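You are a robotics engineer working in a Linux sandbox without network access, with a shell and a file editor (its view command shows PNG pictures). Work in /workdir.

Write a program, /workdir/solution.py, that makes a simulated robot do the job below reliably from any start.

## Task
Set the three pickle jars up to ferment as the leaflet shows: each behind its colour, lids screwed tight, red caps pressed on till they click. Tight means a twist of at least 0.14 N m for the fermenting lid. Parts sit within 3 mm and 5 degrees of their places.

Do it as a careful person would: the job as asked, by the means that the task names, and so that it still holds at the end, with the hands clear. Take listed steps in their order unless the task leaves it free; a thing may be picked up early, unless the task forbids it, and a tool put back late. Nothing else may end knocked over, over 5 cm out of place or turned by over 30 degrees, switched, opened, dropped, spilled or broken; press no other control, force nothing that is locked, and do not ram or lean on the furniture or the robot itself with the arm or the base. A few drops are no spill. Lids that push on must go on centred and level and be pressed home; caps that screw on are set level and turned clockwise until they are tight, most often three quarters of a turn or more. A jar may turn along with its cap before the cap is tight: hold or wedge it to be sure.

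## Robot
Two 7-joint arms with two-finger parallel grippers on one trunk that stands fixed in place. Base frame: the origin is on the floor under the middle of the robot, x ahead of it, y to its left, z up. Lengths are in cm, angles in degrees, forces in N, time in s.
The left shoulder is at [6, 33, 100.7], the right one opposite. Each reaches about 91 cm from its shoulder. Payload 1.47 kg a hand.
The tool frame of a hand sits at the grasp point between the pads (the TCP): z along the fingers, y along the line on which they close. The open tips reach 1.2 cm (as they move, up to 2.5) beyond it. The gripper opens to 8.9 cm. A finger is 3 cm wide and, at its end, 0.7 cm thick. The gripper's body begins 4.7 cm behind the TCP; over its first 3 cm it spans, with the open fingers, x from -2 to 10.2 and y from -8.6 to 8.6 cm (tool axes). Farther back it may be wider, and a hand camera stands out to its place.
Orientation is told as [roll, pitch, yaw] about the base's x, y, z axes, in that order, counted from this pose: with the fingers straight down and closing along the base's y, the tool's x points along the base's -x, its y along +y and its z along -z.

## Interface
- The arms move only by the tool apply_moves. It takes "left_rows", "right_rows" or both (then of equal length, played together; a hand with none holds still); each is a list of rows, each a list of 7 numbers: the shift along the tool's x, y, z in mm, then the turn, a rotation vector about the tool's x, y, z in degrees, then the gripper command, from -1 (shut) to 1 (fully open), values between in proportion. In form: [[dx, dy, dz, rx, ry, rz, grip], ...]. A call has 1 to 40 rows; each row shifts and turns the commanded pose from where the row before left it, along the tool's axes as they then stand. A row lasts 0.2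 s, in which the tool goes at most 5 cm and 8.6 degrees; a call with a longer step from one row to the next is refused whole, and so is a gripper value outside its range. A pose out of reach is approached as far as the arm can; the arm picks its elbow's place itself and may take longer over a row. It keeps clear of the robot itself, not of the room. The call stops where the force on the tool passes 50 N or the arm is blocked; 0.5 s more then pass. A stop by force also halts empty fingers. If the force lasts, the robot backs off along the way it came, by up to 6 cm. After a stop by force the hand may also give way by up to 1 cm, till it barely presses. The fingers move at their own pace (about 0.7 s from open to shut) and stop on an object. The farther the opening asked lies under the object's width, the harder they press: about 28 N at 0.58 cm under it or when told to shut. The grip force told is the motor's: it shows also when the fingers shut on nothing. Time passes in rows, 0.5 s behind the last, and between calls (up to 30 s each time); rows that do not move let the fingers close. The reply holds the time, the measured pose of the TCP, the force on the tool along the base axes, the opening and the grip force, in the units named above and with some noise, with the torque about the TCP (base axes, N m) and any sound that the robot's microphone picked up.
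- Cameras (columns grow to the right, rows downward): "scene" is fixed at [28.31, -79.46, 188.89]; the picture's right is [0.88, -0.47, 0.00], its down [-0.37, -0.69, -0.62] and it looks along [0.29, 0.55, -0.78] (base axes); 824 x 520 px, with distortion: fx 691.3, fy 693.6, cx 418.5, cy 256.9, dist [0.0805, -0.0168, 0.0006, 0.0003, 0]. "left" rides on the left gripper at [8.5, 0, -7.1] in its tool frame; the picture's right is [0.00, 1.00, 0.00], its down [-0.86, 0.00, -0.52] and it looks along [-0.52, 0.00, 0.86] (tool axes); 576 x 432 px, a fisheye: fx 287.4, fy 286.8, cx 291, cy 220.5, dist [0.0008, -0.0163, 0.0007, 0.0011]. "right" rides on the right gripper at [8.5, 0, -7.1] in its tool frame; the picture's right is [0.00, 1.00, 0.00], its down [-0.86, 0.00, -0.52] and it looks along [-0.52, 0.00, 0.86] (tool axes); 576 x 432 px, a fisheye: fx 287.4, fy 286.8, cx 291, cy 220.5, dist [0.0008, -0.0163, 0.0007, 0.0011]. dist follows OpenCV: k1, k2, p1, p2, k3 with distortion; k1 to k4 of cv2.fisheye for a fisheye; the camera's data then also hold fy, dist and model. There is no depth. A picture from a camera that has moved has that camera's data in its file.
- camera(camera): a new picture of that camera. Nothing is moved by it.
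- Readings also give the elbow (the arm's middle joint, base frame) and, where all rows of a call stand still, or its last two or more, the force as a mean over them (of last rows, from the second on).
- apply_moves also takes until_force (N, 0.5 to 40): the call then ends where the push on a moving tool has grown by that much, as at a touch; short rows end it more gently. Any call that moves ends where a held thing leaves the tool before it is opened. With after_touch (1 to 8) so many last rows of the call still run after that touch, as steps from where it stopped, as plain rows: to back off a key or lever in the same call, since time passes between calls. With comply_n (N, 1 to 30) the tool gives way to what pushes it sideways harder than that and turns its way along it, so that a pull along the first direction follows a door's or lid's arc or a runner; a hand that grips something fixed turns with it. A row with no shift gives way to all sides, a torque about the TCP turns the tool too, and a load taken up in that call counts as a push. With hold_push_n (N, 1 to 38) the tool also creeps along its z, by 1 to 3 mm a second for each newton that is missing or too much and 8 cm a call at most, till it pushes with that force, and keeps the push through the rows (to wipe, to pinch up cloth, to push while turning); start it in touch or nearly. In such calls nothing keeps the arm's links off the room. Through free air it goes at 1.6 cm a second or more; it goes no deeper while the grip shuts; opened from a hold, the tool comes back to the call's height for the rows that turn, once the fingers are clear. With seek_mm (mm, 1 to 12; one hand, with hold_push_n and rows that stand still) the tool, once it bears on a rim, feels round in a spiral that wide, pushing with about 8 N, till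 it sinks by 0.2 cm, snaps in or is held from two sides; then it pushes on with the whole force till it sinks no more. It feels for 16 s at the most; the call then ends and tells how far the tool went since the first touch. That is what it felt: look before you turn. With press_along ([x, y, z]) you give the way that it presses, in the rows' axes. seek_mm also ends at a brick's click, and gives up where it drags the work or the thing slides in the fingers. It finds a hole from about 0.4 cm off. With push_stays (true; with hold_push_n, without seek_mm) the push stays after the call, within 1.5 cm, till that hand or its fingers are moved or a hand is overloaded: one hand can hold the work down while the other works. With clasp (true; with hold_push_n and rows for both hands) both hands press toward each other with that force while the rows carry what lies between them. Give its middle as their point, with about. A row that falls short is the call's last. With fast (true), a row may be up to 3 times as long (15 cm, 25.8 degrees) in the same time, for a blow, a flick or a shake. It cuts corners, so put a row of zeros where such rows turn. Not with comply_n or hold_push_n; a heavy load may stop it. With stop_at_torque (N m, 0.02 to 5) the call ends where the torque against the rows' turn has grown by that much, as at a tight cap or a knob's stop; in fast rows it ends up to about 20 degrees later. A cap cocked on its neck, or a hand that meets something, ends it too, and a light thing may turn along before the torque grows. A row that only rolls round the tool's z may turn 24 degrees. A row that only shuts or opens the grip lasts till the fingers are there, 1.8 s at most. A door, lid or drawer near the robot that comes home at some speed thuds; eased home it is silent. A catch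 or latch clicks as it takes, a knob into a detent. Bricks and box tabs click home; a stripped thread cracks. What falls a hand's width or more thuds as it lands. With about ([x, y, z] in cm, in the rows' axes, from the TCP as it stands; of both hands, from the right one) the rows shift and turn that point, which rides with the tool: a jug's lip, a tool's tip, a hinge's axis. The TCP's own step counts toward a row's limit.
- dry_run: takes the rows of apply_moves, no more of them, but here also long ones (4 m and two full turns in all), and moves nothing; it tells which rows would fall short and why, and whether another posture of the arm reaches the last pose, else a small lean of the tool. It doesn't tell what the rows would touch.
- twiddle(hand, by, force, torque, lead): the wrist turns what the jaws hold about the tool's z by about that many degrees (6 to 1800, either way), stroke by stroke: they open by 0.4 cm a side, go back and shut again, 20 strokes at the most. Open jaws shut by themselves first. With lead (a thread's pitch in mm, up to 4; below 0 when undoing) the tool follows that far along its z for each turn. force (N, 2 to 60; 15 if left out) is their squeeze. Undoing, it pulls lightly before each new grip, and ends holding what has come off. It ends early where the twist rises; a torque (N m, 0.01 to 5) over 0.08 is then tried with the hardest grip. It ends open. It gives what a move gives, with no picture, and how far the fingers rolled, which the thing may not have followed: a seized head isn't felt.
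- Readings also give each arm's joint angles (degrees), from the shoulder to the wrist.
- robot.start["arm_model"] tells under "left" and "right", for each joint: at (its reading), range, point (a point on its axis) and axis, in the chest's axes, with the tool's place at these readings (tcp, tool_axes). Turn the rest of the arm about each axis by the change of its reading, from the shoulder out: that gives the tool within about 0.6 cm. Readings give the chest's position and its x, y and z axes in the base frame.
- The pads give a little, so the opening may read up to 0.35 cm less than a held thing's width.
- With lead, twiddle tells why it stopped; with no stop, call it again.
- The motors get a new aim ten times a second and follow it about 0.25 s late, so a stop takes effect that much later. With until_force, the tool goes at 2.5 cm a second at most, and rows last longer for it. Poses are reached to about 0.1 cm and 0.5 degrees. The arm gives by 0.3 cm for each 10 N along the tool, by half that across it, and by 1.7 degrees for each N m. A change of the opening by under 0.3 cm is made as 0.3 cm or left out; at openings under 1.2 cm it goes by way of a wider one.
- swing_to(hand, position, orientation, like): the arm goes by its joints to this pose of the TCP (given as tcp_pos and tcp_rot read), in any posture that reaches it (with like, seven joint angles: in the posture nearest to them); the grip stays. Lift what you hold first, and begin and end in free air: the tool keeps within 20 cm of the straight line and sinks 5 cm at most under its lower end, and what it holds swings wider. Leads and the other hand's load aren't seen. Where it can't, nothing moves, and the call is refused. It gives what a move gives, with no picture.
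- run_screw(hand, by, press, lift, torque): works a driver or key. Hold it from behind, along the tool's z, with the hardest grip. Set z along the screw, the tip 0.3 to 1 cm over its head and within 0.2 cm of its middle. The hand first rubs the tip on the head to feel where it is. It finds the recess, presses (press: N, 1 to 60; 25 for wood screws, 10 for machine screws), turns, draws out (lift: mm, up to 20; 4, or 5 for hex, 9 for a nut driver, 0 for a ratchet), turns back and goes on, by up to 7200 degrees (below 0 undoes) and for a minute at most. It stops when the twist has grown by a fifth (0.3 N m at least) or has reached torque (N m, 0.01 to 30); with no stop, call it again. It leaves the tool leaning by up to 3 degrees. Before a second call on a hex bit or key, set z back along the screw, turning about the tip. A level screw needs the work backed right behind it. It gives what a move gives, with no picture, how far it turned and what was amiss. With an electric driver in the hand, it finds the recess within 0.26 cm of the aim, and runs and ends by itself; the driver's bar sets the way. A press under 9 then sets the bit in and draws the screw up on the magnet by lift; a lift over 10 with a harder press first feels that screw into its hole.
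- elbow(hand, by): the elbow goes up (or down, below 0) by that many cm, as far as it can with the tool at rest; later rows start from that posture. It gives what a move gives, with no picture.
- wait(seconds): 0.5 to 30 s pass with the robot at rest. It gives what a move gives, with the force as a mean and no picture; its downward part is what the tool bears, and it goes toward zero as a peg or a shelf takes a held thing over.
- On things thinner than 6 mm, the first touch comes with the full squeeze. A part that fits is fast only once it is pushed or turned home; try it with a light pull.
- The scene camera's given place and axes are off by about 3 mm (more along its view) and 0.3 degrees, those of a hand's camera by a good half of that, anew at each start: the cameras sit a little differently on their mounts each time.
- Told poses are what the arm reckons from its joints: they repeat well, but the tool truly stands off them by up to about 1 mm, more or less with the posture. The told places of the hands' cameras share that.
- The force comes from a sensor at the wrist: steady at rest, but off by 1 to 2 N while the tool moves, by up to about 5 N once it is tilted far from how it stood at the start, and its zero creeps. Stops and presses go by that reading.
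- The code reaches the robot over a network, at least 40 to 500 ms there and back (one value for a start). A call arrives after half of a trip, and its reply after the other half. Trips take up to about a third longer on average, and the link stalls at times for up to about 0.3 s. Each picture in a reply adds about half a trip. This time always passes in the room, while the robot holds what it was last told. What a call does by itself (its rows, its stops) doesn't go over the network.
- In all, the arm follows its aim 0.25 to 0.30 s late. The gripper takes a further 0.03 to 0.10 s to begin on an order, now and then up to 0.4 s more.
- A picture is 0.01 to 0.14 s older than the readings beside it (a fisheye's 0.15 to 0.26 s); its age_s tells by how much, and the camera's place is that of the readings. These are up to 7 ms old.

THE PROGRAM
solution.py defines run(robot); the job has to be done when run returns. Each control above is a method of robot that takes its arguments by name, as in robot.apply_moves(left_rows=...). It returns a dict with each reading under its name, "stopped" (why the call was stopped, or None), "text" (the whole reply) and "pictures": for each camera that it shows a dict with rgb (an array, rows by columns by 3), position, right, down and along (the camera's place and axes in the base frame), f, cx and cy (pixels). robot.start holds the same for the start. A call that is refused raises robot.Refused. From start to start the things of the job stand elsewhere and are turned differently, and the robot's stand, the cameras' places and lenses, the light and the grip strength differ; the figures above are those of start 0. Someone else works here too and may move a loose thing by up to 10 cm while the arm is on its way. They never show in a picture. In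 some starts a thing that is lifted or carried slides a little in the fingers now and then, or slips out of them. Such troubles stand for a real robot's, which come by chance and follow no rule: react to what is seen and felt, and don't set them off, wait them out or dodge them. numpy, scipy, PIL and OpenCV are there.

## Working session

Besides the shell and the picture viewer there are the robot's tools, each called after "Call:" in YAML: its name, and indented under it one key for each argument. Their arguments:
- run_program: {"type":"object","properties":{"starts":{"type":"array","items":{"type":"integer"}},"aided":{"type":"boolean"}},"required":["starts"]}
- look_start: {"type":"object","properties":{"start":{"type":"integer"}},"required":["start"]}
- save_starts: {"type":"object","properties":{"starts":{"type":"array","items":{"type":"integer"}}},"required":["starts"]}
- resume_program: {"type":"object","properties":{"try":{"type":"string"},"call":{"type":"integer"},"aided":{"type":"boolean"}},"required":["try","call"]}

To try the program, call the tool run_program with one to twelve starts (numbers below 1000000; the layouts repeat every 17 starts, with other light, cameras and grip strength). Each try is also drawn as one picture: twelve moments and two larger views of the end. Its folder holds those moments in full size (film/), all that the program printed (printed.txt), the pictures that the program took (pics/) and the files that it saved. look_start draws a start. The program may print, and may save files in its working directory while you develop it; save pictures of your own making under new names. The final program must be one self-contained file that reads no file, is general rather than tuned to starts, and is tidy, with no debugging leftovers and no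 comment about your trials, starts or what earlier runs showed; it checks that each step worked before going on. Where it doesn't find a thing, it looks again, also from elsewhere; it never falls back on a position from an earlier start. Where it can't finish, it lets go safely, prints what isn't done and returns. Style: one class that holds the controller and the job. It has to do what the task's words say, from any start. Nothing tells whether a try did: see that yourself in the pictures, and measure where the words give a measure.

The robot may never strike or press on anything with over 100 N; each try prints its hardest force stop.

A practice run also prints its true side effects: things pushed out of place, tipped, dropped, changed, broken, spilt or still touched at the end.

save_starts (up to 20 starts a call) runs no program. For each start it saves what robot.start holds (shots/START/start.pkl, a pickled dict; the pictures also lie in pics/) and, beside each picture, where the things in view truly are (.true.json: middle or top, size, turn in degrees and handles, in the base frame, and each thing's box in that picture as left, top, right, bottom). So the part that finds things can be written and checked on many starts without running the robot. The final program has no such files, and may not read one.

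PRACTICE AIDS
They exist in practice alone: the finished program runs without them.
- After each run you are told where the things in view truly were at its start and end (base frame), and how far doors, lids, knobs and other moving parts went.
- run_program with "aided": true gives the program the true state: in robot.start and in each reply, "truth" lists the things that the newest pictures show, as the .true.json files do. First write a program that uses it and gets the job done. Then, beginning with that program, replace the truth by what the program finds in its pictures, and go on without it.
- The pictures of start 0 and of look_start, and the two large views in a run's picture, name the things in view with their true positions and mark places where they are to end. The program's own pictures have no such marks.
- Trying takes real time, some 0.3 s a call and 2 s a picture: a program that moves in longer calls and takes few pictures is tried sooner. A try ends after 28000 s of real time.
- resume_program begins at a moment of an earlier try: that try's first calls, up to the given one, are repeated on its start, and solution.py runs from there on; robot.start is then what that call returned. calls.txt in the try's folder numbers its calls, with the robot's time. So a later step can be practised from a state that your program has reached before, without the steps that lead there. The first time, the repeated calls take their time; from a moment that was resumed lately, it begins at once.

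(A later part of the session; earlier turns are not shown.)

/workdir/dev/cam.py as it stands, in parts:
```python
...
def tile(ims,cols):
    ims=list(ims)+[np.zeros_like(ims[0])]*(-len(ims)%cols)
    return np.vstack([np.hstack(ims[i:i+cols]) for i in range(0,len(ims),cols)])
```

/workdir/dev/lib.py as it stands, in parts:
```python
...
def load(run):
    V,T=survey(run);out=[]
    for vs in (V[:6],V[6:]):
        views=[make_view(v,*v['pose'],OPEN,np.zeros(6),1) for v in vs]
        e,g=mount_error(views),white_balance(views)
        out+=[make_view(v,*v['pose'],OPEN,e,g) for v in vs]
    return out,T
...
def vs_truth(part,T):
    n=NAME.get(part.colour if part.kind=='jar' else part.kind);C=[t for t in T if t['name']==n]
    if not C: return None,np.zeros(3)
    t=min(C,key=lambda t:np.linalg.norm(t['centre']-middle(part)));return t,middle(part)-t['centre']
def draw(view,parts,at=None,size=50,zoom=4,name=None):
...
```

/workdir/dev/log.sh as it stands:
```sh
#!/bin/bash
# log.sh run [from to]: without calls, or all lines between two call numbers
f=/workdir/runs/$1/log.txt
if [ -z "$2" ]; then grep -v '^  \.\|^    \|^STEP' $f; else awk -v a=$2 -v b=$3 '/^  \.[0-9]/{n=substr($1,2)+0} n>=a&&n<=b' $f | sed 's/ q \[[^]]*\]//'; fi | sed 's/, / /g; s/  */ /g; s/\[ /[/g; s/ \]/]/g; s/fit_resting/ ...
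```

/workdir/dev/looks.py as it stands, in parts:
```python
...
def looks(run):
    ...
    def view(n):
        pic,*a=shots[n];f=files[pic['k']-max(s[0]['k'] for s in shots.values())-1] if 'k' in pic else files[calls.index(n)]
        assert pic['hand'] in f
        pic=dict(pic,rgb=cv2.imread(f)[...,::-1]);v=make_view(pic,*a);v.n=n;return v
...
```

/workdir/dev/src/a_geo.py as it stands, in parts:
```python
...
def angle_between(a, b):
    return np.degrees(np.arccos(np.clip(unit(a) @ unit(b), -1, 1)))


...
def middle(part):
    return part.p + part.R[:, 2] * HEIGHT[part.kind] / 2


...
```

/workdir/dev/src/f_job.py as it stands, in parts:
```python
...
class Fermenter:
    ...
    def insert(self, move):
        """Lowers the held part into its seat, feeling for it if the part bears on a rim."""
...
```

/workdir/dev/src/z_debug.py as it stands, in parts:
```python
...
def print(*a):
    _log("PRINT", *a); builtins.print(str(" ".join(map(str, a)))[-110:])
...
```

View /workdir/runs/014_start9/film/11_937s.png

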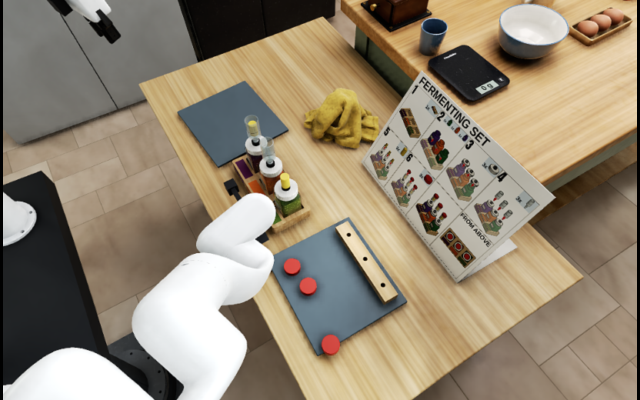

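```bash
cd /workdir && W=200 dev/log.sh 014_start9 | tail -60; head -40 runs/014_start9/log.txt | grep -v '^  \.'
```

```text
 fr #288 airlock [66.51 -37.53 78.7] sc .57 ERR [.01 -.03 -.] tyaw 30.0 moved [-.01 -.01 -.03]
 fr #290 airlock [66.49 -37.53 78.66] sc .59 ERR [-.01 -.03 -.04] tyaw 30.0 moved [-.02 -. -.04]
LINE_UP green
 fh #293 airlock [65.05 -2.34 93.23] sc .52 tilt .1 ERR [-.05 -.14 -.27] tyaw 60.0 slid [-.17 .01 .11] -.0
 fw #293 lid [68.08 -.62 84.89] sc .85 ERR [.08 -.02 -.11] tyaw -89.0 moved [.04 -.04 .01]
 fh #295 airlock [67.94 -.76 91.78] sc .47 tilt 2.4 ERR [-.26 -.26 -.42] tyaw 60.0 slid [-.47 .01 -.1] -2.5
 fw #295 lid [68.09 -.62 84.89] sc .85 ERR [.09 -.02 -.11] tyaw -89.0 moved [.04 -.04 .01]
 lower 1.79 foot [68.12 -.69 85.92]
 lower 1.79 foot [68.14 -.67 85.92]
LINE_UP green
 fh #307 airlock [64.83 -2.4 93.38] sc .41 tilt .1 ERR [-.47 -.4 -.52] ttilt 7 tyaw 63.0 slid [-.2 -.02 -.05] .0
 fw #307 lid [68.1 -.61 84.89] sc .85 ERR [.1 -.11 -.11] tyaw -87.0 moved [.05 -.03 .01]
 fh #309 airlock [68.07 -.66 91.81] sc .42 tilt .2 ERR [-.53 -.46 -.59] ttilt 7 tyaw 63.0 slid [-.08 . .07] -.0
 fw #309 lid [68.1 -.61 84.89] sc .85 ERR [.1 -.11 -.11] tyaw -87.0 moved [.06 -.03 .01]
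 lower 1.61 foot [68.13 -.64 85.74]
 lower 1.61 foot [68.1 -.62 85.74]
LINE_UP green
 fh #317 airlock [65. -2.4 93.37] sc .44 tilt .1 ERR [-.7 -.5 -.63] ttilt 8 tyaw 64.0 slid [-.11 .01 .03] .0
 fw #317 lid [68.13 -.63 84.89] sc .84 ERR [.03 -.03 -.11] tyaw -86.0 moved [.09 -.05 .01]
 fh #319 airlock [68.14 -.68 91.88] sc .42 tilt .2 ERR [-.66 -.48 -.72] ttilt 8 tyaw 64.0 slid [-.05 -.01 .] .0
 fw #319 lid [68.13 -.63 84.89] sc .84 ERR [.03 -.03 -.11] tyaw -86.0 moved [.09 -.05 .01]
 lower .51 foot [68.2 -.7 84.64]
PRESS ('right' 8)
 fw #329 airlock [68.08 -.6 89.13] sc .30 ERR [-.02 -8.3 -.07] tyaw 46.0 moved [.04 -.02 .]
PICK float [52.49 5.45 75.84] left lean 12 cost .0
 fr #335 float [52.41 5.42 75.83] sc .78 ERR [.01 .02 .03] tyaw -147.0 moved [-.08 -.03 -.01]
 fr #337 float [52.4 5.42 75.81] sc .74 ERR [-. .02 .01] tyaw -147.0 moved [-.01 . -.02]
LINE_UP purple
 fh #340 float [64.57 16.75 98.04] sc .72 tilt .1 ERR [.07 -.05 -.06] tyaw -132.0 slid [-. .02 .01] -.0
 fw #340 airlock [68.15 15.8 89.13] sc .48 ERR [.05 -. -.07] tyaw 107.0 moved [.17 -.02 .]
 fh #342 float [68.14 15.81 96.59] sc .72 tilt .1 ERR [.04 .01 -.01] tyaw -132.0 slid [-.04 .01 -.] -.0
 fw #342 airlock [68.13 15.8 89.14] sc .47 ERR [.03 -. -.06] tyaw 107.0 moved [.16 -.02 .01]
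 lower .04 foot [68.16 15.81 92.07]
 fw #347 float [68.14 15.82 90.73] sc .36 ERR [.04 .02 -.07] tyaw -130.0 moved [.16 -. -.]
PICK float [68.12 -23.36 76.89] right lean 24 cost .5
 fr #352 float [68.09 -23.36 76.88] sc .80 ERR [.09 -.06 .08] tyaw -92.0 moved [-.03 -. -.]
 fr #354 float [68.09 -23.37 76.88] sc .78 ERR [.09 -.07 .08] tyaw -92.0 moved [-. -. -.]
LINE_UP green
 fh #358 float [65.04 -2.36 98.22] sc .64 tilt .3 ERR [.04 -.06 .02] tyaw -77.0 slid [-.01 -. .] -.0
 fw #358 airlock [68.1 -.57 89.13] sc .46 ERR [-. -8.27 -.07] tyaw 46.0 moved [.05 .01 -.]
 fh #360 float [68.18 -.68 96.67] sc .62 tilt .3 ERR [.08 -.08 .07] tyaw -77.0 slid [-.01 . .01] -.0
 fw #360 airlock [68.1 -.58 89.13] sc .38 ERR [. -8.28 -.07] tyaw 46.0 moved [.06 . -.]
 lower -.13 foot [68.17 -.59 91.91]
 fw #366 float [68. -.62 90.73] sc .39 ERR [-.1 -.12 2.63] tyaw -82.0 moved [-.04 -.04 -.]
PICK float [81.99 -28. 75.16] right lean 116 cost 2.3
 fr #369 float [82.04 -27.98 75.14] sc .77 tilt 90.0 ERR [.14 -.08 .14] ttilt 89 tyaw -90.0 moved [.05 .01 -.02]
 fr #371 float [82.02 -27.98 75.13] sc .75 tilt 90.0 ERR [.12 -.08 .13] ttilt 89 tyaw -90.0 moved [-.02 -. -.01]
SET_DOWN [56. -5.8 75.01]
PRINT Trouble: the right hand fell short of its goal
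SET_DOWN [56. -5.8 75.01]
PRINT Trouble: the right hand fell short of its goal
SET_DOWN [56. -5.8 75.01]
PRINT Trouble: the right hand fell short of its goal
SET_DOWN [56. -5.8 75.01]
PRINT Trouble: the right hand fell short of its goal
SET_DOWN [56. -5.8 75.01]
 fh #389 float [56.26 -4.02 76.93] sc .53 tilt 89.6 ERR [.06 -.02 .03] ttilt 89 tyaw -3.0 slid [-.05 -. -.04] .0
PRINT Trouble: the right hand fell short of its goal
PRINT Not done: float at orange not in place cap at purple not in place cap at orange not in place cap at green not in place
END cpu 32.804288765
SCENE [4, 6, 8, 10, 12, 14, 18, 20, 23, 25, 27, 30] {'purple': 0, 'orange': 0, 'green': 0} 
    stand [66.82  7.67 75.61] 0.87   
    leaflet [ 93.02 -18.13  74.49] 0.83   
    mat [ 68.06 -23.36  74.41] 0.62   
    mat [68.47 36.13 74.41] 0.61   
    rack [ 76.6  -23.6   76.06] 0.85   
    purplejar [76.21 26.55 79.94] 0.70  True 
    orangejar [73.65 45.72 79.87] 0.56  True 
    greenjar [74.46 36.63 79.93] 0.48  True 
    lid [63.27 26.46 76.28] 0.86   
    lid [61.74 44.79 76.25] 0.86   
    lid [62.5  35.62 76.27] 0.86   
    cap [ 61.63 -21.88  75.85] 0.80   
    cap [ 60.81 -15.66  75.86] 0.80   
    cap [ 59.27 -35.75  75.8 ] 0.72   
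    float [52.49  5.45 75.84] 0.78   
    float [ 81.99 -28.    75.16] 0.67 L True 
    float [ 68.12 -23.36  76.89] 0.65   
    airlock [ 83.44 -34.25  78.73] 0.59   
    airlock [ 66.52 -37.52  78.73] 0.59   
    airlock [ 81.31 -10.2   78.6 ] 0.58  
STEP after call 30
```

```bash
cd /workdir && export OMP_NUM_THREADS=1 OPENBLAS_NUM_THREADS=1; cat dev/looks.py; python3 dev/looks.py 140 1.6 3 014_start9 290 293 295 307 319 329; W=220 dev/log.sh 014_start9 286 330
```

```text
# looks.py size zoom cols run n1 n2 ... : overlays of the fits made on pictures n
import sys; sys.path.insert(0,'dev')
from lib import *
def looks(run):
    shots,L=pickle.load(open(f'runs/{run}/looks.pkl','rb'))
    files=sorted([f for f in glob.glob(f'runs/{run}/pics/*.png') if '/000_' not in f],key=lambda f:int(os.path.basename(f).split('_')[0]))
    calls=[int(l.split()[0]) for l in open(f'runs/{run}/calls.txt') if l.split()[-1]=='camera']
    def view(n):
        pic,*a=shots[n];f=files[pic['k']-max(s[0]['k'] for s in shots.values())-1] if 'k' in pic else files[calls.index(n)]
        assert pic['hand'] in f
        pic=dict(pic,rgb=cv2.imread(f)[...,::-1]);v=make_view(pic,*a);v.n=n;return v
    return view,L
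if __name__=='__main__':
    ims=[];size,zoom,cols=int(sys.argv[1]),float(sys.argv[2]),int(sys.argv[3]);name=None
    for a in sys.argv[4:]:
        if '_' in a: view,L=looks(a);continue
        if not a.isdigit(): name=None if a=='rgb' else a;continue
        n=int(a);v=view(n)
        best={}
        for l in L:
            if l[2][-1]==n and (l[0] not in best or l[1].score>best[l[0]].score): best[l[0]]=l[1]
        P=list(best.values())
        im=draw(v,P,at=None if P else v.p+v.R@[0,0,3],size=size,zoom=zoom,name=name);cv2.putText(im,a,(4,16),0,.6,(255,255,0),2);ims.append(im)
    cv2.imwrite('dev/a.png',tile(ims,cols))
 .286 t695 ap r28 [66.26 -37.49 87.59] [-.2 28.0 179.9] F [-.4 -.4 -.2] T [.07 -.07 .03] w 4.24 
 .287 t696 ap r1 [66.25 -37.49 87.59] [-.2 28.0 179.9] F [-.5 -.2 .0] T [.04 -.08 .02] w 4.24 
 fr #288 airlock [66.51 -37.53 78.7] sc .57 ERR [.01 -.03 -.] tyaw 30.0 moved [-.01 -.01 -.03]
 .289 t700 ap r13 until=6 [66.24 -37.55 82.19] [-.2 28.0 179.9] F [-.2 -.3 -.2] T [.06 -.06 .03] w 4.24 
 fr #290 airlock [66.49 -37.53 78.66] sc .59 ERR [-.01 -.03 -.04] tyaw 30.0 moved [-.02 -. -.04]
 .291 t702 ap r1 [66.25 -37.55 82.23] [-.2 28.0 179.9] F [-.3 .1 -.2] T [.0 -.06 .0] w 3.32 
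LINE_UP green
 .292 t708 ap r20 [64.92 -2.41 96.98] [.0 28.1 -150.1] F [.0 -.1 -.5] T [.03 -.03 .0] w 3.32 
 fh #293 airlock [65.05 -2.34 93.23] sc .52 tilt .1 ERR [-.05 -.14 -.27] tyaw 60.0 slid [-.17 .01 .11] -.0
 fw #293 lid [68.08 -.62 84.89] sc .85 ERR [.08 -.02 -.11] tyaw -89.0 moved [.04 -.04 .01]
 .294 t711 ap r7 [68.03 -.69 95.66] [.0 28.1 -150.1] F [-.4 .1 -.3] T [.01 -.08 -.01] w 3.32 
 fh #295 airlock [67.94 -.76 91.78] sc .47 tilt 2.4 ERR [-.26 -.26 -.42] tyaw 60.0 slid [-.47 .01 -.1] -2.5
 fw #295 lid [68.09 -.62 84.89] sc .85 ERR [.09 -.02 -.11] tyaw -89.0 moved [.04 -.04 .01]
 .296 t713 ap r3 [68.12 -.67 95.3] [.0 30.7 -150.1] F [-.1 .1 -.2] T [.0 -.02 .0] w 3.32 
 .297 t714 ap r2 [68.02 -.59 95.26] [.0 30.7 -150.0] F [-.2 .0 -.3] T [.02 -.05 .0] w 3.32 
 .298 t716 ap r2 [68.03 -.59 95.27] [.0 30.7 -150.1] F [-.2 .1 -.4] T [.01 -.04 .0] w 3.32 
 .299 t717 ap r2 [67.96 -.7 95.27] [.0 30.7 -150.1] F [.1 -.2 -.4] T [.03 -.01 .03] w 3.32 
 .300 t718 ap r2 [68.04 -.72 95.27] [.0 30.7 -150.1] F [-.3 .1 -.2] T [.0 -.05 .0] w 3.32 
 .301 t721 ap r13 until=3.0 [68.04 -.72 94.5] [.0 30.7 -150.1] F [-.1 .2 .4] T [.0 -.05 .0] w 3.32 in row 7 (right hand): the force on the tool changed by as much as was asked; the commanded 
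 lower 1.79 foot [68.12 -.69 85.92]
 .302 t723 ap r9 until=5.0 [68.06 -.7 94.5] [.0 30.7 -150.1] F [.1 -.1 .4] T [.02 -.02 .02] w 3.32 in row 4 (right hand): the force on the tool changed by as much as was asked; the commanded 
 lower 1.79 foot [68.14 -.67 85.92]
 .303 t740 ap r10 hold_=8 seek_=4 [67.81 -.75 94.46] [.1 31.3 -149.4] F [-.1 .5 7.3] T [.1 -.05 .02] w 3.28 {'the right tool went since the first touch': '[-.26 -.11 -.04]'}
 .304 t742 ap r5 [67.77 -.94 95.62] [-.2 30.6 -149.5] F [.1 -.3 -.2] T [.04 .0 .03] w 3.28 
LINE_UP green
 .305 t744 ap r7 [64.97 -2.51 96.51] [-.1 29.8 -150.0] F [-.1 .0 -.1] T [.01 -.01 .0] w 3.28 
 .306 t746 ap r2 [64.96 -2.33 97.32] [.1 30.5 -149.9] F [.0 -.1 -.3] T [.03 -.01 .02] w 3.28 
 fh #307 airlock [64.83 -2.4 93.38] sc .41 tilt .1 ERR [-.47 -.4 -.52] ttilt 7 tyaw 63.0 slid [-.2 -.02 -.05] .0
 fw #307 lid [68.1 -.61 84.89] sc .85 ERR [.1 -.11 -.11] tyaw -87.0 moved [.05 -.03 .01]
 .308 t749 ap r7 [68.23 -.56 95.85] [.2 30.5 -149.8] F [-.3 -.4 .2] T [.05 -.02 .02] w 3.28 
 fh #309 airlock [68.07 -.66 91.81] sc .42 tilt .2 ERR [-.53 -.46 -.59] ttilt 7 tyaw 63.0 slid [-.08 . .07] -.0
 fw #309 lid [68.1 -.61 84.89] sc .85 ERR [.1 -.11 -.11] tyaw -87.0 moved [.06 -.03 .01]
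 .310 t751 ap r3 [68.23 -.52 95.39] [.2 30.5 -149.8] F [-.1 .0 -.2] T [.01 -.03 .0] w 3.28 
 .311 t754 ap r13 until=3.0 [68.28 -.53 94.48] [.2 30.5 -149.8] F [.2 .0 .4] T [.0 -.02 .01] w 3.28 in row 7 (right hand): the force on the tool changed by as much as was asked; the commanded 
 lower 1.61 foot [68.13 -.64 85.74]
 .312 t756 ap r9 until=5.0 [68.27 -.52 94.48] [.1 30.4 -149.9] F [-.4 -.1 .8] T [.0 -.06 -.01] w 3.28 in row 4 (right hand): the force on the tool changed by as much as was asked; the commanded 
 lower 1.61 foot [68.1 -.62 85.74]
 .313 t773 ap r10 hold_=8 seek_=4 [68.26 -.65 94.45] [-.3 31.0 -149.5] F [-1.3 .8 7.0] T [.12 -.01 .01] w 3.28 {'the right tool went since the first touch': '[-.06 -.15 -.04]'}
 .314 t775 ap r5 [68.35 -.88 95.67] [-.1 30.4 -149.2] F [-.2 -.2 -.3] T [.04 -.04 .01] w 3.28 
LINE_UP green
 .315 t778 ap r7 [65.22 -2.49 96.74] [.2 30.0 -149.6] F [.1 -.1 -.3] T [.03 -.01 .01] w 3.28 
 .316 t779 ap r2 [65.24 -2.27 97.48] [-.1 30.4 -150.3] F [-.2 -.1 -.5] T [.03 -.05 .01] w 3.28 
 fh #317 airlock [65. -2.4 93.37] sc .44 tilt .1 ERR [-.7 -.5 -.63] ttilt 8 tyaw 64.0 slid [-.11 .01 .03] .0
 fw #317 lid [68.13 -.63 84.89] sc .84 ERR [.03 -.03 -.11] tyaw -86.0 moved [.09 -.05 .01]
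 .318 t782 ap r7 [68.43 -.54 96.02] [-.1 30.3 -150.3] F [-.6 -.1 -.3] T [.02 -.08 -.01] w 3.28 
 fh #319 airlock [68.14 -.68 91.88] sc .42 tilt .2 ERR [-.66 -.48 -.72] ttilt 8 tyaw 64.0 slid [-.05 -.01 .] .0
 fw #319 lid [68.13 -.63 84.89] sc .84 ERR [.03 -.03 -.11] tyaw -86.0 moved [.09 -.05 .01]
 .320 t785 ap r3 [68.45 -.51 95.43] [-.1 30.3 -150.2] F [-.1 .1 .2] T [-.03 .02 .0] w 3.28 
 .321 t788 ap r13 until=3.0 [68.45 -.56 93.48] [.1 30.6 -150.2] F [1.2 -.1 1.0] T [.0 -.12 .0] w 3.24 in row 13 (right hand): the force on the tool changed by as much as was asked; the commanded 
 lower .51 foot [68.2 -.7 84.64]
PRESS ('right' 8)
 .322 t790 ap r2 [68.39 -.5 93.5] [.3 30.6 -150.1] F [.9 -.6 .5] T [-.04 -.11 -.01] w 3.24 
 .323 t792 ap r5 [68.44 -.52 93.45] [.2 31.1 -150.1] F [2.2 -.1 4.3] T [.05 -.17 .0] w 3.24 
 .324 t793 ap r4 [68.5 -.51 93.44] [.3 31.1 -150.1] F [.4 -1.6 7.5] T [-.01 -.13 .02] w 3.24 
 .325 t795 ap r3 [68.5 -.51 93.43] [.3 31.2 -150.1] F [.4 -1.3 8.5] T [-.03 -.11 .0] w 3.24 
 .326 t796 ap r3 [68.37 -.49 93.52] [.3 30.6 -150.1] F [1.1 -.2 1.4] T [-.07 -.17 -.03] w 3.24 
 .327 t798 ap r1 [68.35 -.48 93.51] [.3 30.6 -150.1] F [.0 -.2 -.2] T [.04 -.03 .01] w 4.28 {'heard': 'thud'}
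 .328 t800 ap r6 [68.26 -.5 98.3] [.2 30.6 -150.1] F [-.3 -.2 -.3] T [.03 -.07 .01] w 4.28 
 fw #329 airlock [68.08 -.6 89.13] sc .30 ERR [-.02 -8.3 -.07] tyaw 46.0 moved [.04 -.02 .]
STEP after call 329
PICK float [52.49 5.45 75.84] left lean 12 cost .0
 .330 t808 ap r27 [47.97 -48.03 106.14] [.0 9.7 160.1] F [-.3 .0 .0] T [-.01 -.06 .01] w 4.28 
```

View /workdir/dev/a.png

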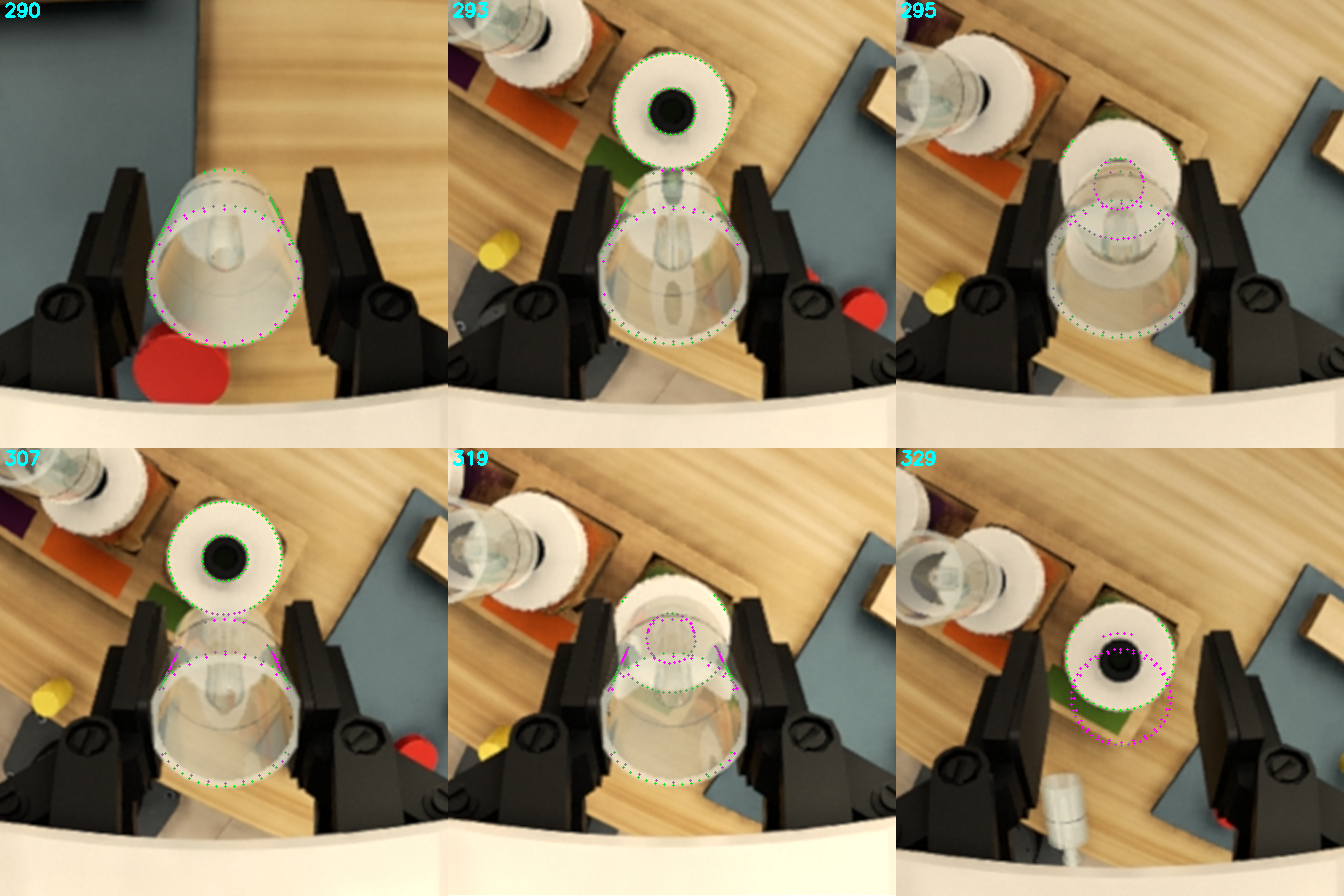

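```bash
cd /workdir && export OMP_NUM_THREADS=1 OPENBLAS_NUM_THREADS=1; cat > dev/slides.py <<'E'
# true place of held parts in the tool frame at each look, against the nominal one
import sys; sys.path.insert(0,'dev')
from lib import *
for pre in sys.argv[1:]:
  for d in sorted(glob.glob(f'runs/{pre}*')):
    if not os.path.exists(d+'/looks.pkl'): continue
    shots,L=pickle.load(open(d+'/looks.pkl','rb'))
    last=None
    for i,(tag,part,ns,start,T) in enumerate(L):
        if tag=='rest' and not hasattr(part,'stacked') and part.kind!='stand':
            last=None; t,e=vs_truth(part,T)
            if t is not None:
                _,p,R,*_=shots[ns[-1]]; ref=(np.array(t['centre'])-p)@R
        if tag=='held':
            t,e=vs_truth(part,T)
            if t is None: continue
            _,p,R,*_=shots[ns[-1]]
            loc=(np.array(t['centre'])-p)@R
            if last is None: last=middle(start)
            dd=loc-last
            if np.linalg.norm(dd)>0.22 or np.linalg.norm(e)>0.22 or (t['tilt']>1 and t['tilt']<80): print(os.path.basename(d),ns[-1],part.kind,'true move',dd,'fit err',e@R,'tilt',t['tilt'],'lean',round(angle_between(start.R[:,2],-Z)))
            last=loc
E
python3 dev/slides.py 013 014
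```

```text
013_start12 69 jar true move [-0.01  0.06  0.1 ] fit err [-0.19 -0.09  0.11] tilt 0 lean 24
013_start12 71 jar true move [-0.02 -0.01 -0.03] fit err [-0.17 -0.1   0.12] tilt 1 lean 23
013_start12 86 jar true move [-0.07  0.09  0.2 ] fit err [-0.19 -0.12  0.06] tilt 0 lean 16
013_start12 88 jar true move [ 0.08 -0.07 -0.07] fit err [-0.32 -0.06  0.1 ] tilt 2 lean 14
013_start12 105 lid true move [0.   0.06 0.08] fit err [ 0.1  -0.16 -0.18] tilt 0 lean 8
013_start12 158 lid true move [-0.01  0.03 -0.01] fit err [ 0.15 -0.09 -0.16] tilt 0 lean 8
013_start12 213 lid true move [-0.07  0.08  0.21] fit err [ 0.12 -0.09 -0.21] tilt 0 lean 16
013_start12 215 lid true move [-0.    0.01 -0.05] fit err [ 0.17 -0.1  -0.17] tilt 0 lean 16
013_start12 312 airlock true move [ 0.09  0.02 -0.1 ] fit err [-0.15 -0.06  0.17] tilt 1 lean 28
013_start12 314 airlock true move [-0.07  0.05  0.01] fit err [-0.17 -0.14  0.19] tilt 1 lean 28
013_start12 337 airlock true move [-0.02  0.11 -0.07] fit err [-0.19 -0.13  0.2 ] tilt 0 lean 28
013_start12 339 airlock true move [ 0.02 -0.01  0.02] fit err [-0.27 -0.11  0.25] tilt 0 lean 28
013_start12 360 float true move [-0.01  0.    0.  ] fit err [-0.15 -0.04  0.16] tilt 0 lean 24
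013_start12 362 float true move [-0.03  0.02 -0.01] fit err [-0.13 -0.04  0.18] tilt 1 lean 25
013_start12 380 float true move [-0.13  0.1  -0.01] fit err [-0.05 -0.1   0.2 ] tilt 0 lean 12
013_start12 382 float true move [ 0.01 -0.04  0.  ] fit err [-0.09 -0.06  0.19] tilt 1 lean 13
013_start12 404 float true move [ 0.02  0.02 -0.08] fit err [-0.14 -0.04  0.2 ] tilt 0 lean 24
013_start12 426 cap true move [ 0.14  0.08 -0.07] fit err [-0.09 -0.09  0.19] tilt 0 lean 16
013_start12 428 cap true move [-0.09 -0.01  0.04] fit err [-0.26 -0.09  0.33] tilt 0 lean 16
013_start12 452 cap true move [ 0.03  0.06 -0.07] fit err [-0.31 -0.11  0.33] tilt 0 lean 16
013_start12 454 cap true move [-0.02  0.01  0.04] fit err [-0.29 -0.12  0.31] tilt 1 lean 17
013_start12 494 cap true move [ 0.03  0.11 -0.07] fit err [-0.23 -0.11  0.33] tilt 0 lean 24
013_start12 496 cap true move [-0.07 -0.04 -0.04] fit err [-0.23 -0.09  0.34] tilt 1 lean 23
013_start13 37 jar true move [0.17 0.03 0.02] fit err [-0.32 -0.02  0.12] tilt 0 lean 8
013_start13 39 jar true move [-0.06  0.01 -0.02] fit err [-0.25 -0.05  0.17] tilt 1 lean 7
013_start13 56 jar true move [0.08 0.01 0.07] fit err [-0.2  -0.02  0.13] tilt 0 lean 16
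013_start13 58 jar true move [ 0.08 -0.01 -0.08] fit err [-0.28 -0.03  0.21] tilt 1 lean 15
013_start13 80 jar true move [ 0.03 -0.03  0.05] fit err [-0.22 -0.    0.08] tilt 1 lean 15
013_start13 96 lid true move [-0.03  0.06  0.12] fit err [ 0.15 -0.07 -0.16] tilt 0 lean 16
013_start13 98 lid true move [-0.03 -0.05  0.04] fit err [ 0.22 -0.06 -0.23] tilt 0 lean 16
013_start13 152 lid true move [-0.06  0.07  0.18] fit err [ 0.14 -0.07 -0.17] tilt 0 lean 16
013_start13 154 lid true move [-0.11 -0.01  0.01] fit err [ 0.23 -0.06 -0.19] tilt 0 lean 16
013_start13 272 airlock true move [ 0.05  0.01 -0.07] fit err [-0.18  0.04  0.17] tilt 1 lean 28
013_start13 323 airlock true move [ 0.11  0.07 -0.09] fit err [-0.14 -0.08  0.15] tilt 0 lean 28
013_start13 325 airlock true move [-0.03  0.   -0.04] fit err [-0.13 -0.09  0.17] tilt 0 lean 28
013_start13 348 float true move [ 0.02 -0.04 -0.02] fit err [-0.15  0.08  0.15] tilt 0 lean 24
013_start13 350 float true move [ 0.    0.08 -0.01] fit err [-0.15  0.01  0.16] tilt 1 lean 25
013_start13 371 float true move [ 0.05  0.03 -0.14] fit err [-0.19 -0.02  0.31] tilt 0 lean 24
013_start13 373 float true move [ 0.01 -0.05 -0.01] fit err [-0.24 -0.02  0.31] tilt 1 lean 24
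013_start13 392 float true move [ 0.06 -0.03 -0.11] fit err [-0.18  0.06  0.22] tilt 0 lean 34
013_start13 394 float true move [-0.01  0.03 -0.02] fit err [-0.2   0.03  0.24] tilt 0 lean 34
013_start13 411 cap true move [ 0.04  0.01 -0.06] fit err [-0.21  0.01  0.28] tilt 0 lean 16
013_start13 413 cap true move [ 0.05  0.08 -0.01] fit err [-0.27 -0.09  0.34] tilt 2 lean 18
013_start13 443 cap true move [-0.01 -0.   -0.02] fit err [-0.27  0.03  0.31] tilt 0 lean 24
013_start13 445 cap true move [0.05 0.   0.  ] fit err [-0.33  0.02  0.33] tilt 1 lean 25
013_start13 474 cap true move [ 0.    0.01 -0.09] fit err [-0.29 -0.    0.35] tilt 0 lean 32
013_start13 476 cap true move [0.03 0.   0.03] fit err [-0.34 -0.02  0.31] tilt 3 lean 35
013_start14 37 jar true move [0.05 0.06 0.04] fit err [-0.19 -0.1   0.18] tilt 0 lean 0
013_start14 39 jar true move [ 0.02 -0.06 -0.  ] fit err [-0.25 -0.04  0.15] tilt 2 lean 2
013_start15 38 jar true move [0.04 0.02 0.06] fit err [-0.29  0.02  0.15] tilt 0 lean 0
013_start15 40 jar true move [0.07 0.01 0.04] fit err [-0.36  0.03  0.1 ] tilt 2 lean 2
013_start16 38 jar true move [ 0.06 -0.01  0.03] fit err [-0.21  0.01  0.17] tilt 0 lean 8
013_start16 40 jar true move [ 0.05  0.03 -0.01] fit err [-0.27 -0.03  0.17] tilt 1 lean 7
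013_start16 55 jar true move [-0.01  0.01  0.02] fit err [-0.17 -0.01  0.22] tilt 0 lean 24
013_start16 57 jar true move [0.01 0.02 0.03] fit err [-0.2  -0.02  0.15] tilt 1 lean 23
013_start16 72 jar true move [-0.   -0.04  0.09] fit err [-0.2   0.01  0.13] tilt 0 lean 8
013_start16 74 jar true move [ 0.03  0.02 -0.06] fit err [-0.22  0.05  0.2 ] tilt 0 lean 8
013_start16 325 airlock true move [ 0.01 -0.07  0.07] fit err [ 0.14 -0.04 -0.14] tilt 2 lean 100
013_start4 39 airlock true move [ 0.16  0.08 -0.14] fit err [-0.13 -0.01  0.16] tilt 0 lean 38
013_start4 53 jar true move [ 0.07  0.01 -0.06] fit err [-0.25  0.02  0.26] tilt 0 lean 16
013_start4 55 jar true move [0.03 0.03 0.01] fit err [-0.29 -0.05  0.24] tilt 0 lean 15
013_start4 72 jar true move [-0.1   0.01  0.18] fit err [-0.2  -0.02  0.31] tilt 2 lean 32
013_start4 74 jar true move [ 0.04 -0.06 -0.04] fit err [-0.26  0.06  0.33] tilt 1 lean 29
013_start4 134 jar true move [-0.05  0.01 -0.04] fit err [-0.14  0.01  0.19] tilt 1 lean 24
013_start4 397 float true move [ 0.02  0.03 -0.13] fit err [-0.3   0.    0.43] tilt 0 lean 24
013_start4 399 float true move [0.04 0.02 0.02] fit err [-0.52  0.    0.53] tilt 1 lean 23
013_start4 416 float true move [ 0.05  0.06 -0.12] fit err [-0.18 -0.04  0.28] tilt 0 lean 12
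013_start4 418 float true move [-0.06  0.02  0.03] fit err [-0.14 -0.05  0.24] tilt 1 lean 13
013_start4 437 float true move [-0.11  0.05 -0.06] fit err [-0.12 -0.03  0.26] tilt 0 lean 24
013_start4 440 float true move [ 0.04  0.02 -0.03] fit err [-0.18 -0.04  0.28] tilt 0 lean 24
013_start4 458 cap true move [-0.    0.08 -0.05] fit err [-0.29 -0.05  0.36] tilt 0 lean 8
013_start4 460 cap true move [-0.08 -0.06  0.05] fit err [-0.24  0.    0.31] tilt 0 lean 8
014_start0 36 float true move [-0.16 -0.11  0.12] fit err [ 0.18  0.11 -0.1 ] tilt 0 lean 24
014_start0 276 airlock true move [ 0.17  0.08 -0.11] fit err [-0.19 -0.09  0.18] tilt 0 lean 28
014_start1 269 airlock true move [ 0.06 -0.1  -0.05] fit err [-0.22 -0.07  0.17] tilt 0 lean 28
014_start1 386 airlock true move [-0.01  0.06 -0.09] fit err [-0.09 -0.11  0.29] tilt 1 lean 62
014_start1 388 airlock true move [0.01 0.05 0.06] fit err [-0.15 -0.12  0.29] tilt 1 lean 62
014_start11 255 airlock true move [ 0.01 -0.02 -0.13] fit err [-0.18  0.02  0.19] tilt 0 lean 38
014_start11 257 airlock true move [0.01 0.01 0.03] fit err [-0.2   0.01  0.18] tilt 0 lean 38
014_start11 281 airlock true move [ 0.1  -0.02 -0.11] fit err [-0.19  0.06  0.23] tilt 1 lean 38
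014_start11 316 airlock true move [-0.02 -0.03 -0.03] fit err [-0.15  0.1   0.3 ] tilt 0 lean 72
014_start14 273 airlock true move [ 0.22 -0.05 -0.  ] fit err [ 0.09  0.08 -0.05] tilt 0 lean 28
014_start14 299 airlock true move [-0.02 -0.05 -0.1 ] fit err [-0.13  0.03  0.29] tilt 0 lean 82
014_start14 301 airlock true move [ 0.05 -0.01  0.07] fit err [-0.21  0.03  0.26] tilt 0 lean 82
014_start14 489 float true move [ 0.06 -0.02 -0.05] fit err [-0.05  0.01  0.06] tilt 2 lean 12
014_start14 491 float true move [-0.07  0.05  0.05] fit err [ 0.02 -0.03  0.05] tilt 2 lean 12
014_start15 266 airlock true move [ 0.1  -0.14 -0.23] fit err [-0.21  0.15  0.3 ] tilt 0 lean 28
014_start15 268 airlock true move [-0.01 -0.03  0.04] fit err [-0.24  0.17  0.28] tilt 0 lean 28
014_start15 288 airlock true move [ 0.17 -0.07 -0.15] fit err [-0.23  0.07  0.19] tilt 0 lean 28
014_start15 290 airlock true move [-0.01  0.02 -0.02] fit err [-0.41  0.03  0.17] tilt 0 lean 28
014_start15 299 airlock true move [ 0.08  0.03 -0.02] fit err [-0.49  0.02  0.17] tilt 2 lean 30
014_start15 301 airlock true move [-0.04  0.01 -0.02] fit err [-0.46  0.04  0.17] tilt 3 lean 30
014_start15 309 airlock true move [-0.01  0.01 -0.02] fit err [-0.46 -0.    0.23] tilt 3 lean 30
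014_start15 311 airlock true move [ 0.03 -0.02  0.05] fit err [-0.47  0.01  0.14] tilt 3 lean 30
014_start15 320 airlock true move [-0.   -0.07  0.01] fit err [-0.48  0.1   0.15] tilt 2 lean 30
014_start15 405 airlock true move [ 0.06 -0.08 -0.1 ] fit err [-0.17  0.07  0.26] tilt 1 lean 72
014_start15 407 airlock true move [ 0.02  0.03 -0.05] fit err [-0.25  0.03  0.37] tilt 1 lean 72
014_start15 430 float true move [ 0.08 -0.04  0.  ] fit err [-0.06  0.19  0.16] tilt 0 lean 24
014_start15 445 float true move [-0.   -0.06 -0.01] fit err [-0.02  0.19  0.17] tilt 0 lean 24
014_start15 464 float true move [-0.05 -0.03 -0.08] fit err [-0.    0.17  0.15] tilt 0 lean 44
014_start15 477 cap true move [-0.07 -0.12 -0.06] fit err [-0.08  0.12  0.26] tilt 0 lean 16
014_start15 479 cap true move [ 0.1   0.02 -0.  ] fit err [-0.18  0.12  0.27] tilt 0 lean 16
014_start15 532 cap true move [ 0.1  -0.09 -0.11] fit err [-0.09  0.15  0.15] tilt 0 lean 24
014_start15 534 cap true move [-0.01 -0.03 -0.05] fit err [-0.07  0.14  0.23] tilt 0 lean 24
014_start2 58 jar true move [-0.18 -0.06  0.44] fit err [ 0.1   0.06 -0.01] tilt 1 lean 16
014_start2 333 airlock true move [ 0.01 -0.04 -0.09] fit err [-0.12  0.04  0.27] tilt 1 lean 82
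014_start2 335 airlock true move [-0.01  0.04  0.02] fit err [-0.18  0.01  0.35] tilt 1 lean 82
014_start2 360 float true move [-0.25  0.01  0.2 ] fit err [ 0.22  0.01 -0.17] tilt 0 lean 12
014_start2 382 float true move [-0.05 -0.04  0.05] fit err [-0.3   0.02  0.07] tilt 0 lean 34
014_start2 384 float true move [-0.01 -0.03 -0.01] fit err [-0.64  0.06  0.25] tilt 6 lean 40
014_start2 423 cap true move [ 0.02 -0.05  0.04] fit err [-0.06  0.02  0.12] tilt 2 lean 2
014_start3 306 airlock true move [ 0.02  0.01 -0.07] fit err [-0.09 -0.07  0.27] tilt 1 lean 82
014_start5 297 airlock true move [ 0.03 -0.14 -0.16] fit err [-0.05  0.16  0.14] tilt 0 lean 28
014_start5 318 airlock true move [ 0.01 -0.15 -0.2 ] fit err [-0.05  0.16  0.21] tilt 0 lean 38
014_start5 412 float true move [-0.06  0.01  0.02] fit err [ 0.09 -0.07 -0.21] tilt 0 lean 24
014_start6 257 airlock true move [0.04 0.03 0.02] fit err [-0.22  0.07  0.16] tilt 0 lean 28
014_start6 282 airlock true move [-0.05 -0.03 -0.09] fit err [-0.08 -0.02  0.22] tilt 1 lean 28
014_start6 284 airlock true move [0.04 0.03 0.01] fit err [-0.19 -0.05  0.23] tilt 1 lean 28
014_start6 319 airlock true move [-0.02  0.07 -0.02] fit err [-0.21 -0.02  0.12] tilt 0 lean 72
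014_start7 112 jar true move [-0.12  0.    0.54] fit err [ 0.14  0.03 -0.05] tilt 0 lean 0
014_start7 325 airlock true move [-0.    0.18 -0.1 ] fit err [-0.11 -0.2   0.24] tilt 1 lean 82
014_start7 327 airlock true move [-0.05 -0.03  0.08] fit err [-0.11 -0.17  0.26] tilt 1 lean 82
014_start7 439 airlock true move [ 0.02  0.07 -0.04] fit err [-0.15 -0.1   0.16] tilt 0 lean 72
014_start7 441 airlock true move [0.06 0.07 0.01] fit err [-0.26 -0.14  0.22] tilt 0 lean 72
014_start8 303 airlock true move [ 0.04  0.04 -0.05] fit err [-0.25 -0.05  0.36] tilt 90 lean 126
014_start8 320 airlock true move [ 0.    0.05 -0.01] fit err [-0.17 -0.04  0.2 ] tilt 1 lean 82
014_start8 322 airlock true move [-0.05  0.02  0.  ] fit err [-0.18 -0.06  0.29] tilt 1 lean 82
014_start9 249 airlock true move [ 0.08 -0.12 -0.11] fit err [-0.13  0.13  0.13] tilt 1 lean 28
014_start9 251 airlock true move [-0.02  0.04 -0.03] fit err [-0.12  0.12  0.19] tilt 1 lean 28
014_start9 269 airlock true move [ 0.19 -0.07 -0.16] fit err [-0.31  0.06  0.22] tilt 0 lean 38
014_start9 271 airlock true move [-0.1   0.01  0.04] fit err [-0.17  0.05  0.16] tilt 0 lean 38
014_start9 293 airlock true move [ 0.06 -0.09 -0.07] fit err [-0.23  0.1   0.18] tilt 0 lean 28
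014_start9 295 airlock true move [-0.01  0.01 -0.03] fit err [-0.51  0.09  0.2 ] tilt 0 lean 28
014_start9 307 airlock true move [ 0.08 -0.04  0.01] fit err [-0.79  0.11  0.14] tilt 7 lean 30
014_start9 309 airlock true move [ 0.02 -0.02  0.05] fit err [-0.89  0.13  0.16] tilt 7 lean 30
014_start9 317 airlock true move [0.06 0.05 0.07] fit err [-1.05  0.09  0.11] tilt 8 lean 30
014_start9 319 airlock true move [-0.04 -0.02 -0.1 ] fit err [-1.06  0.1   0.21] tilt 8 lean 30
```

```bash
cd /workdir && export OMP_NUM_THREADS=1 OPENBLAS_NUM_THREADS=1; cat > dev/heldpics.py <<'E'
import sys; sys.path.insert(0,'dev')
from looks import *
ims=[];seen=set()
for d in sorted(glob.glob('runs/014*')):
    run=os.path.basename(d);view,L=looks(run)
    for tag,part,ns,start,T in L:
        if tag=='held' and part.kind=='airlock':
            lean=round(np.degrees(np.arctan2(start.R[0,2],-start.R[2,2]))/9)
            if lean in seen: continue
            seen.add(lean);v=view(ns[-1])
            im=draw(v,[],at=middle(part)+part.R[:,2]*2,size=85,zoom=2.6);cv2.putText(im,f'{run} {ns[-1]} {lean*9}',(4,16),0,.6,(255,255,0),2);ims.append((lean,im))
ims=[i for _,i in sorted(ims,key=lambda a:a[0])]
cv2.imwrite('dev/a.png',tile(ims,4));print(len(ims))
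E
python3 dev/heldpics.py
```

```text
11
```

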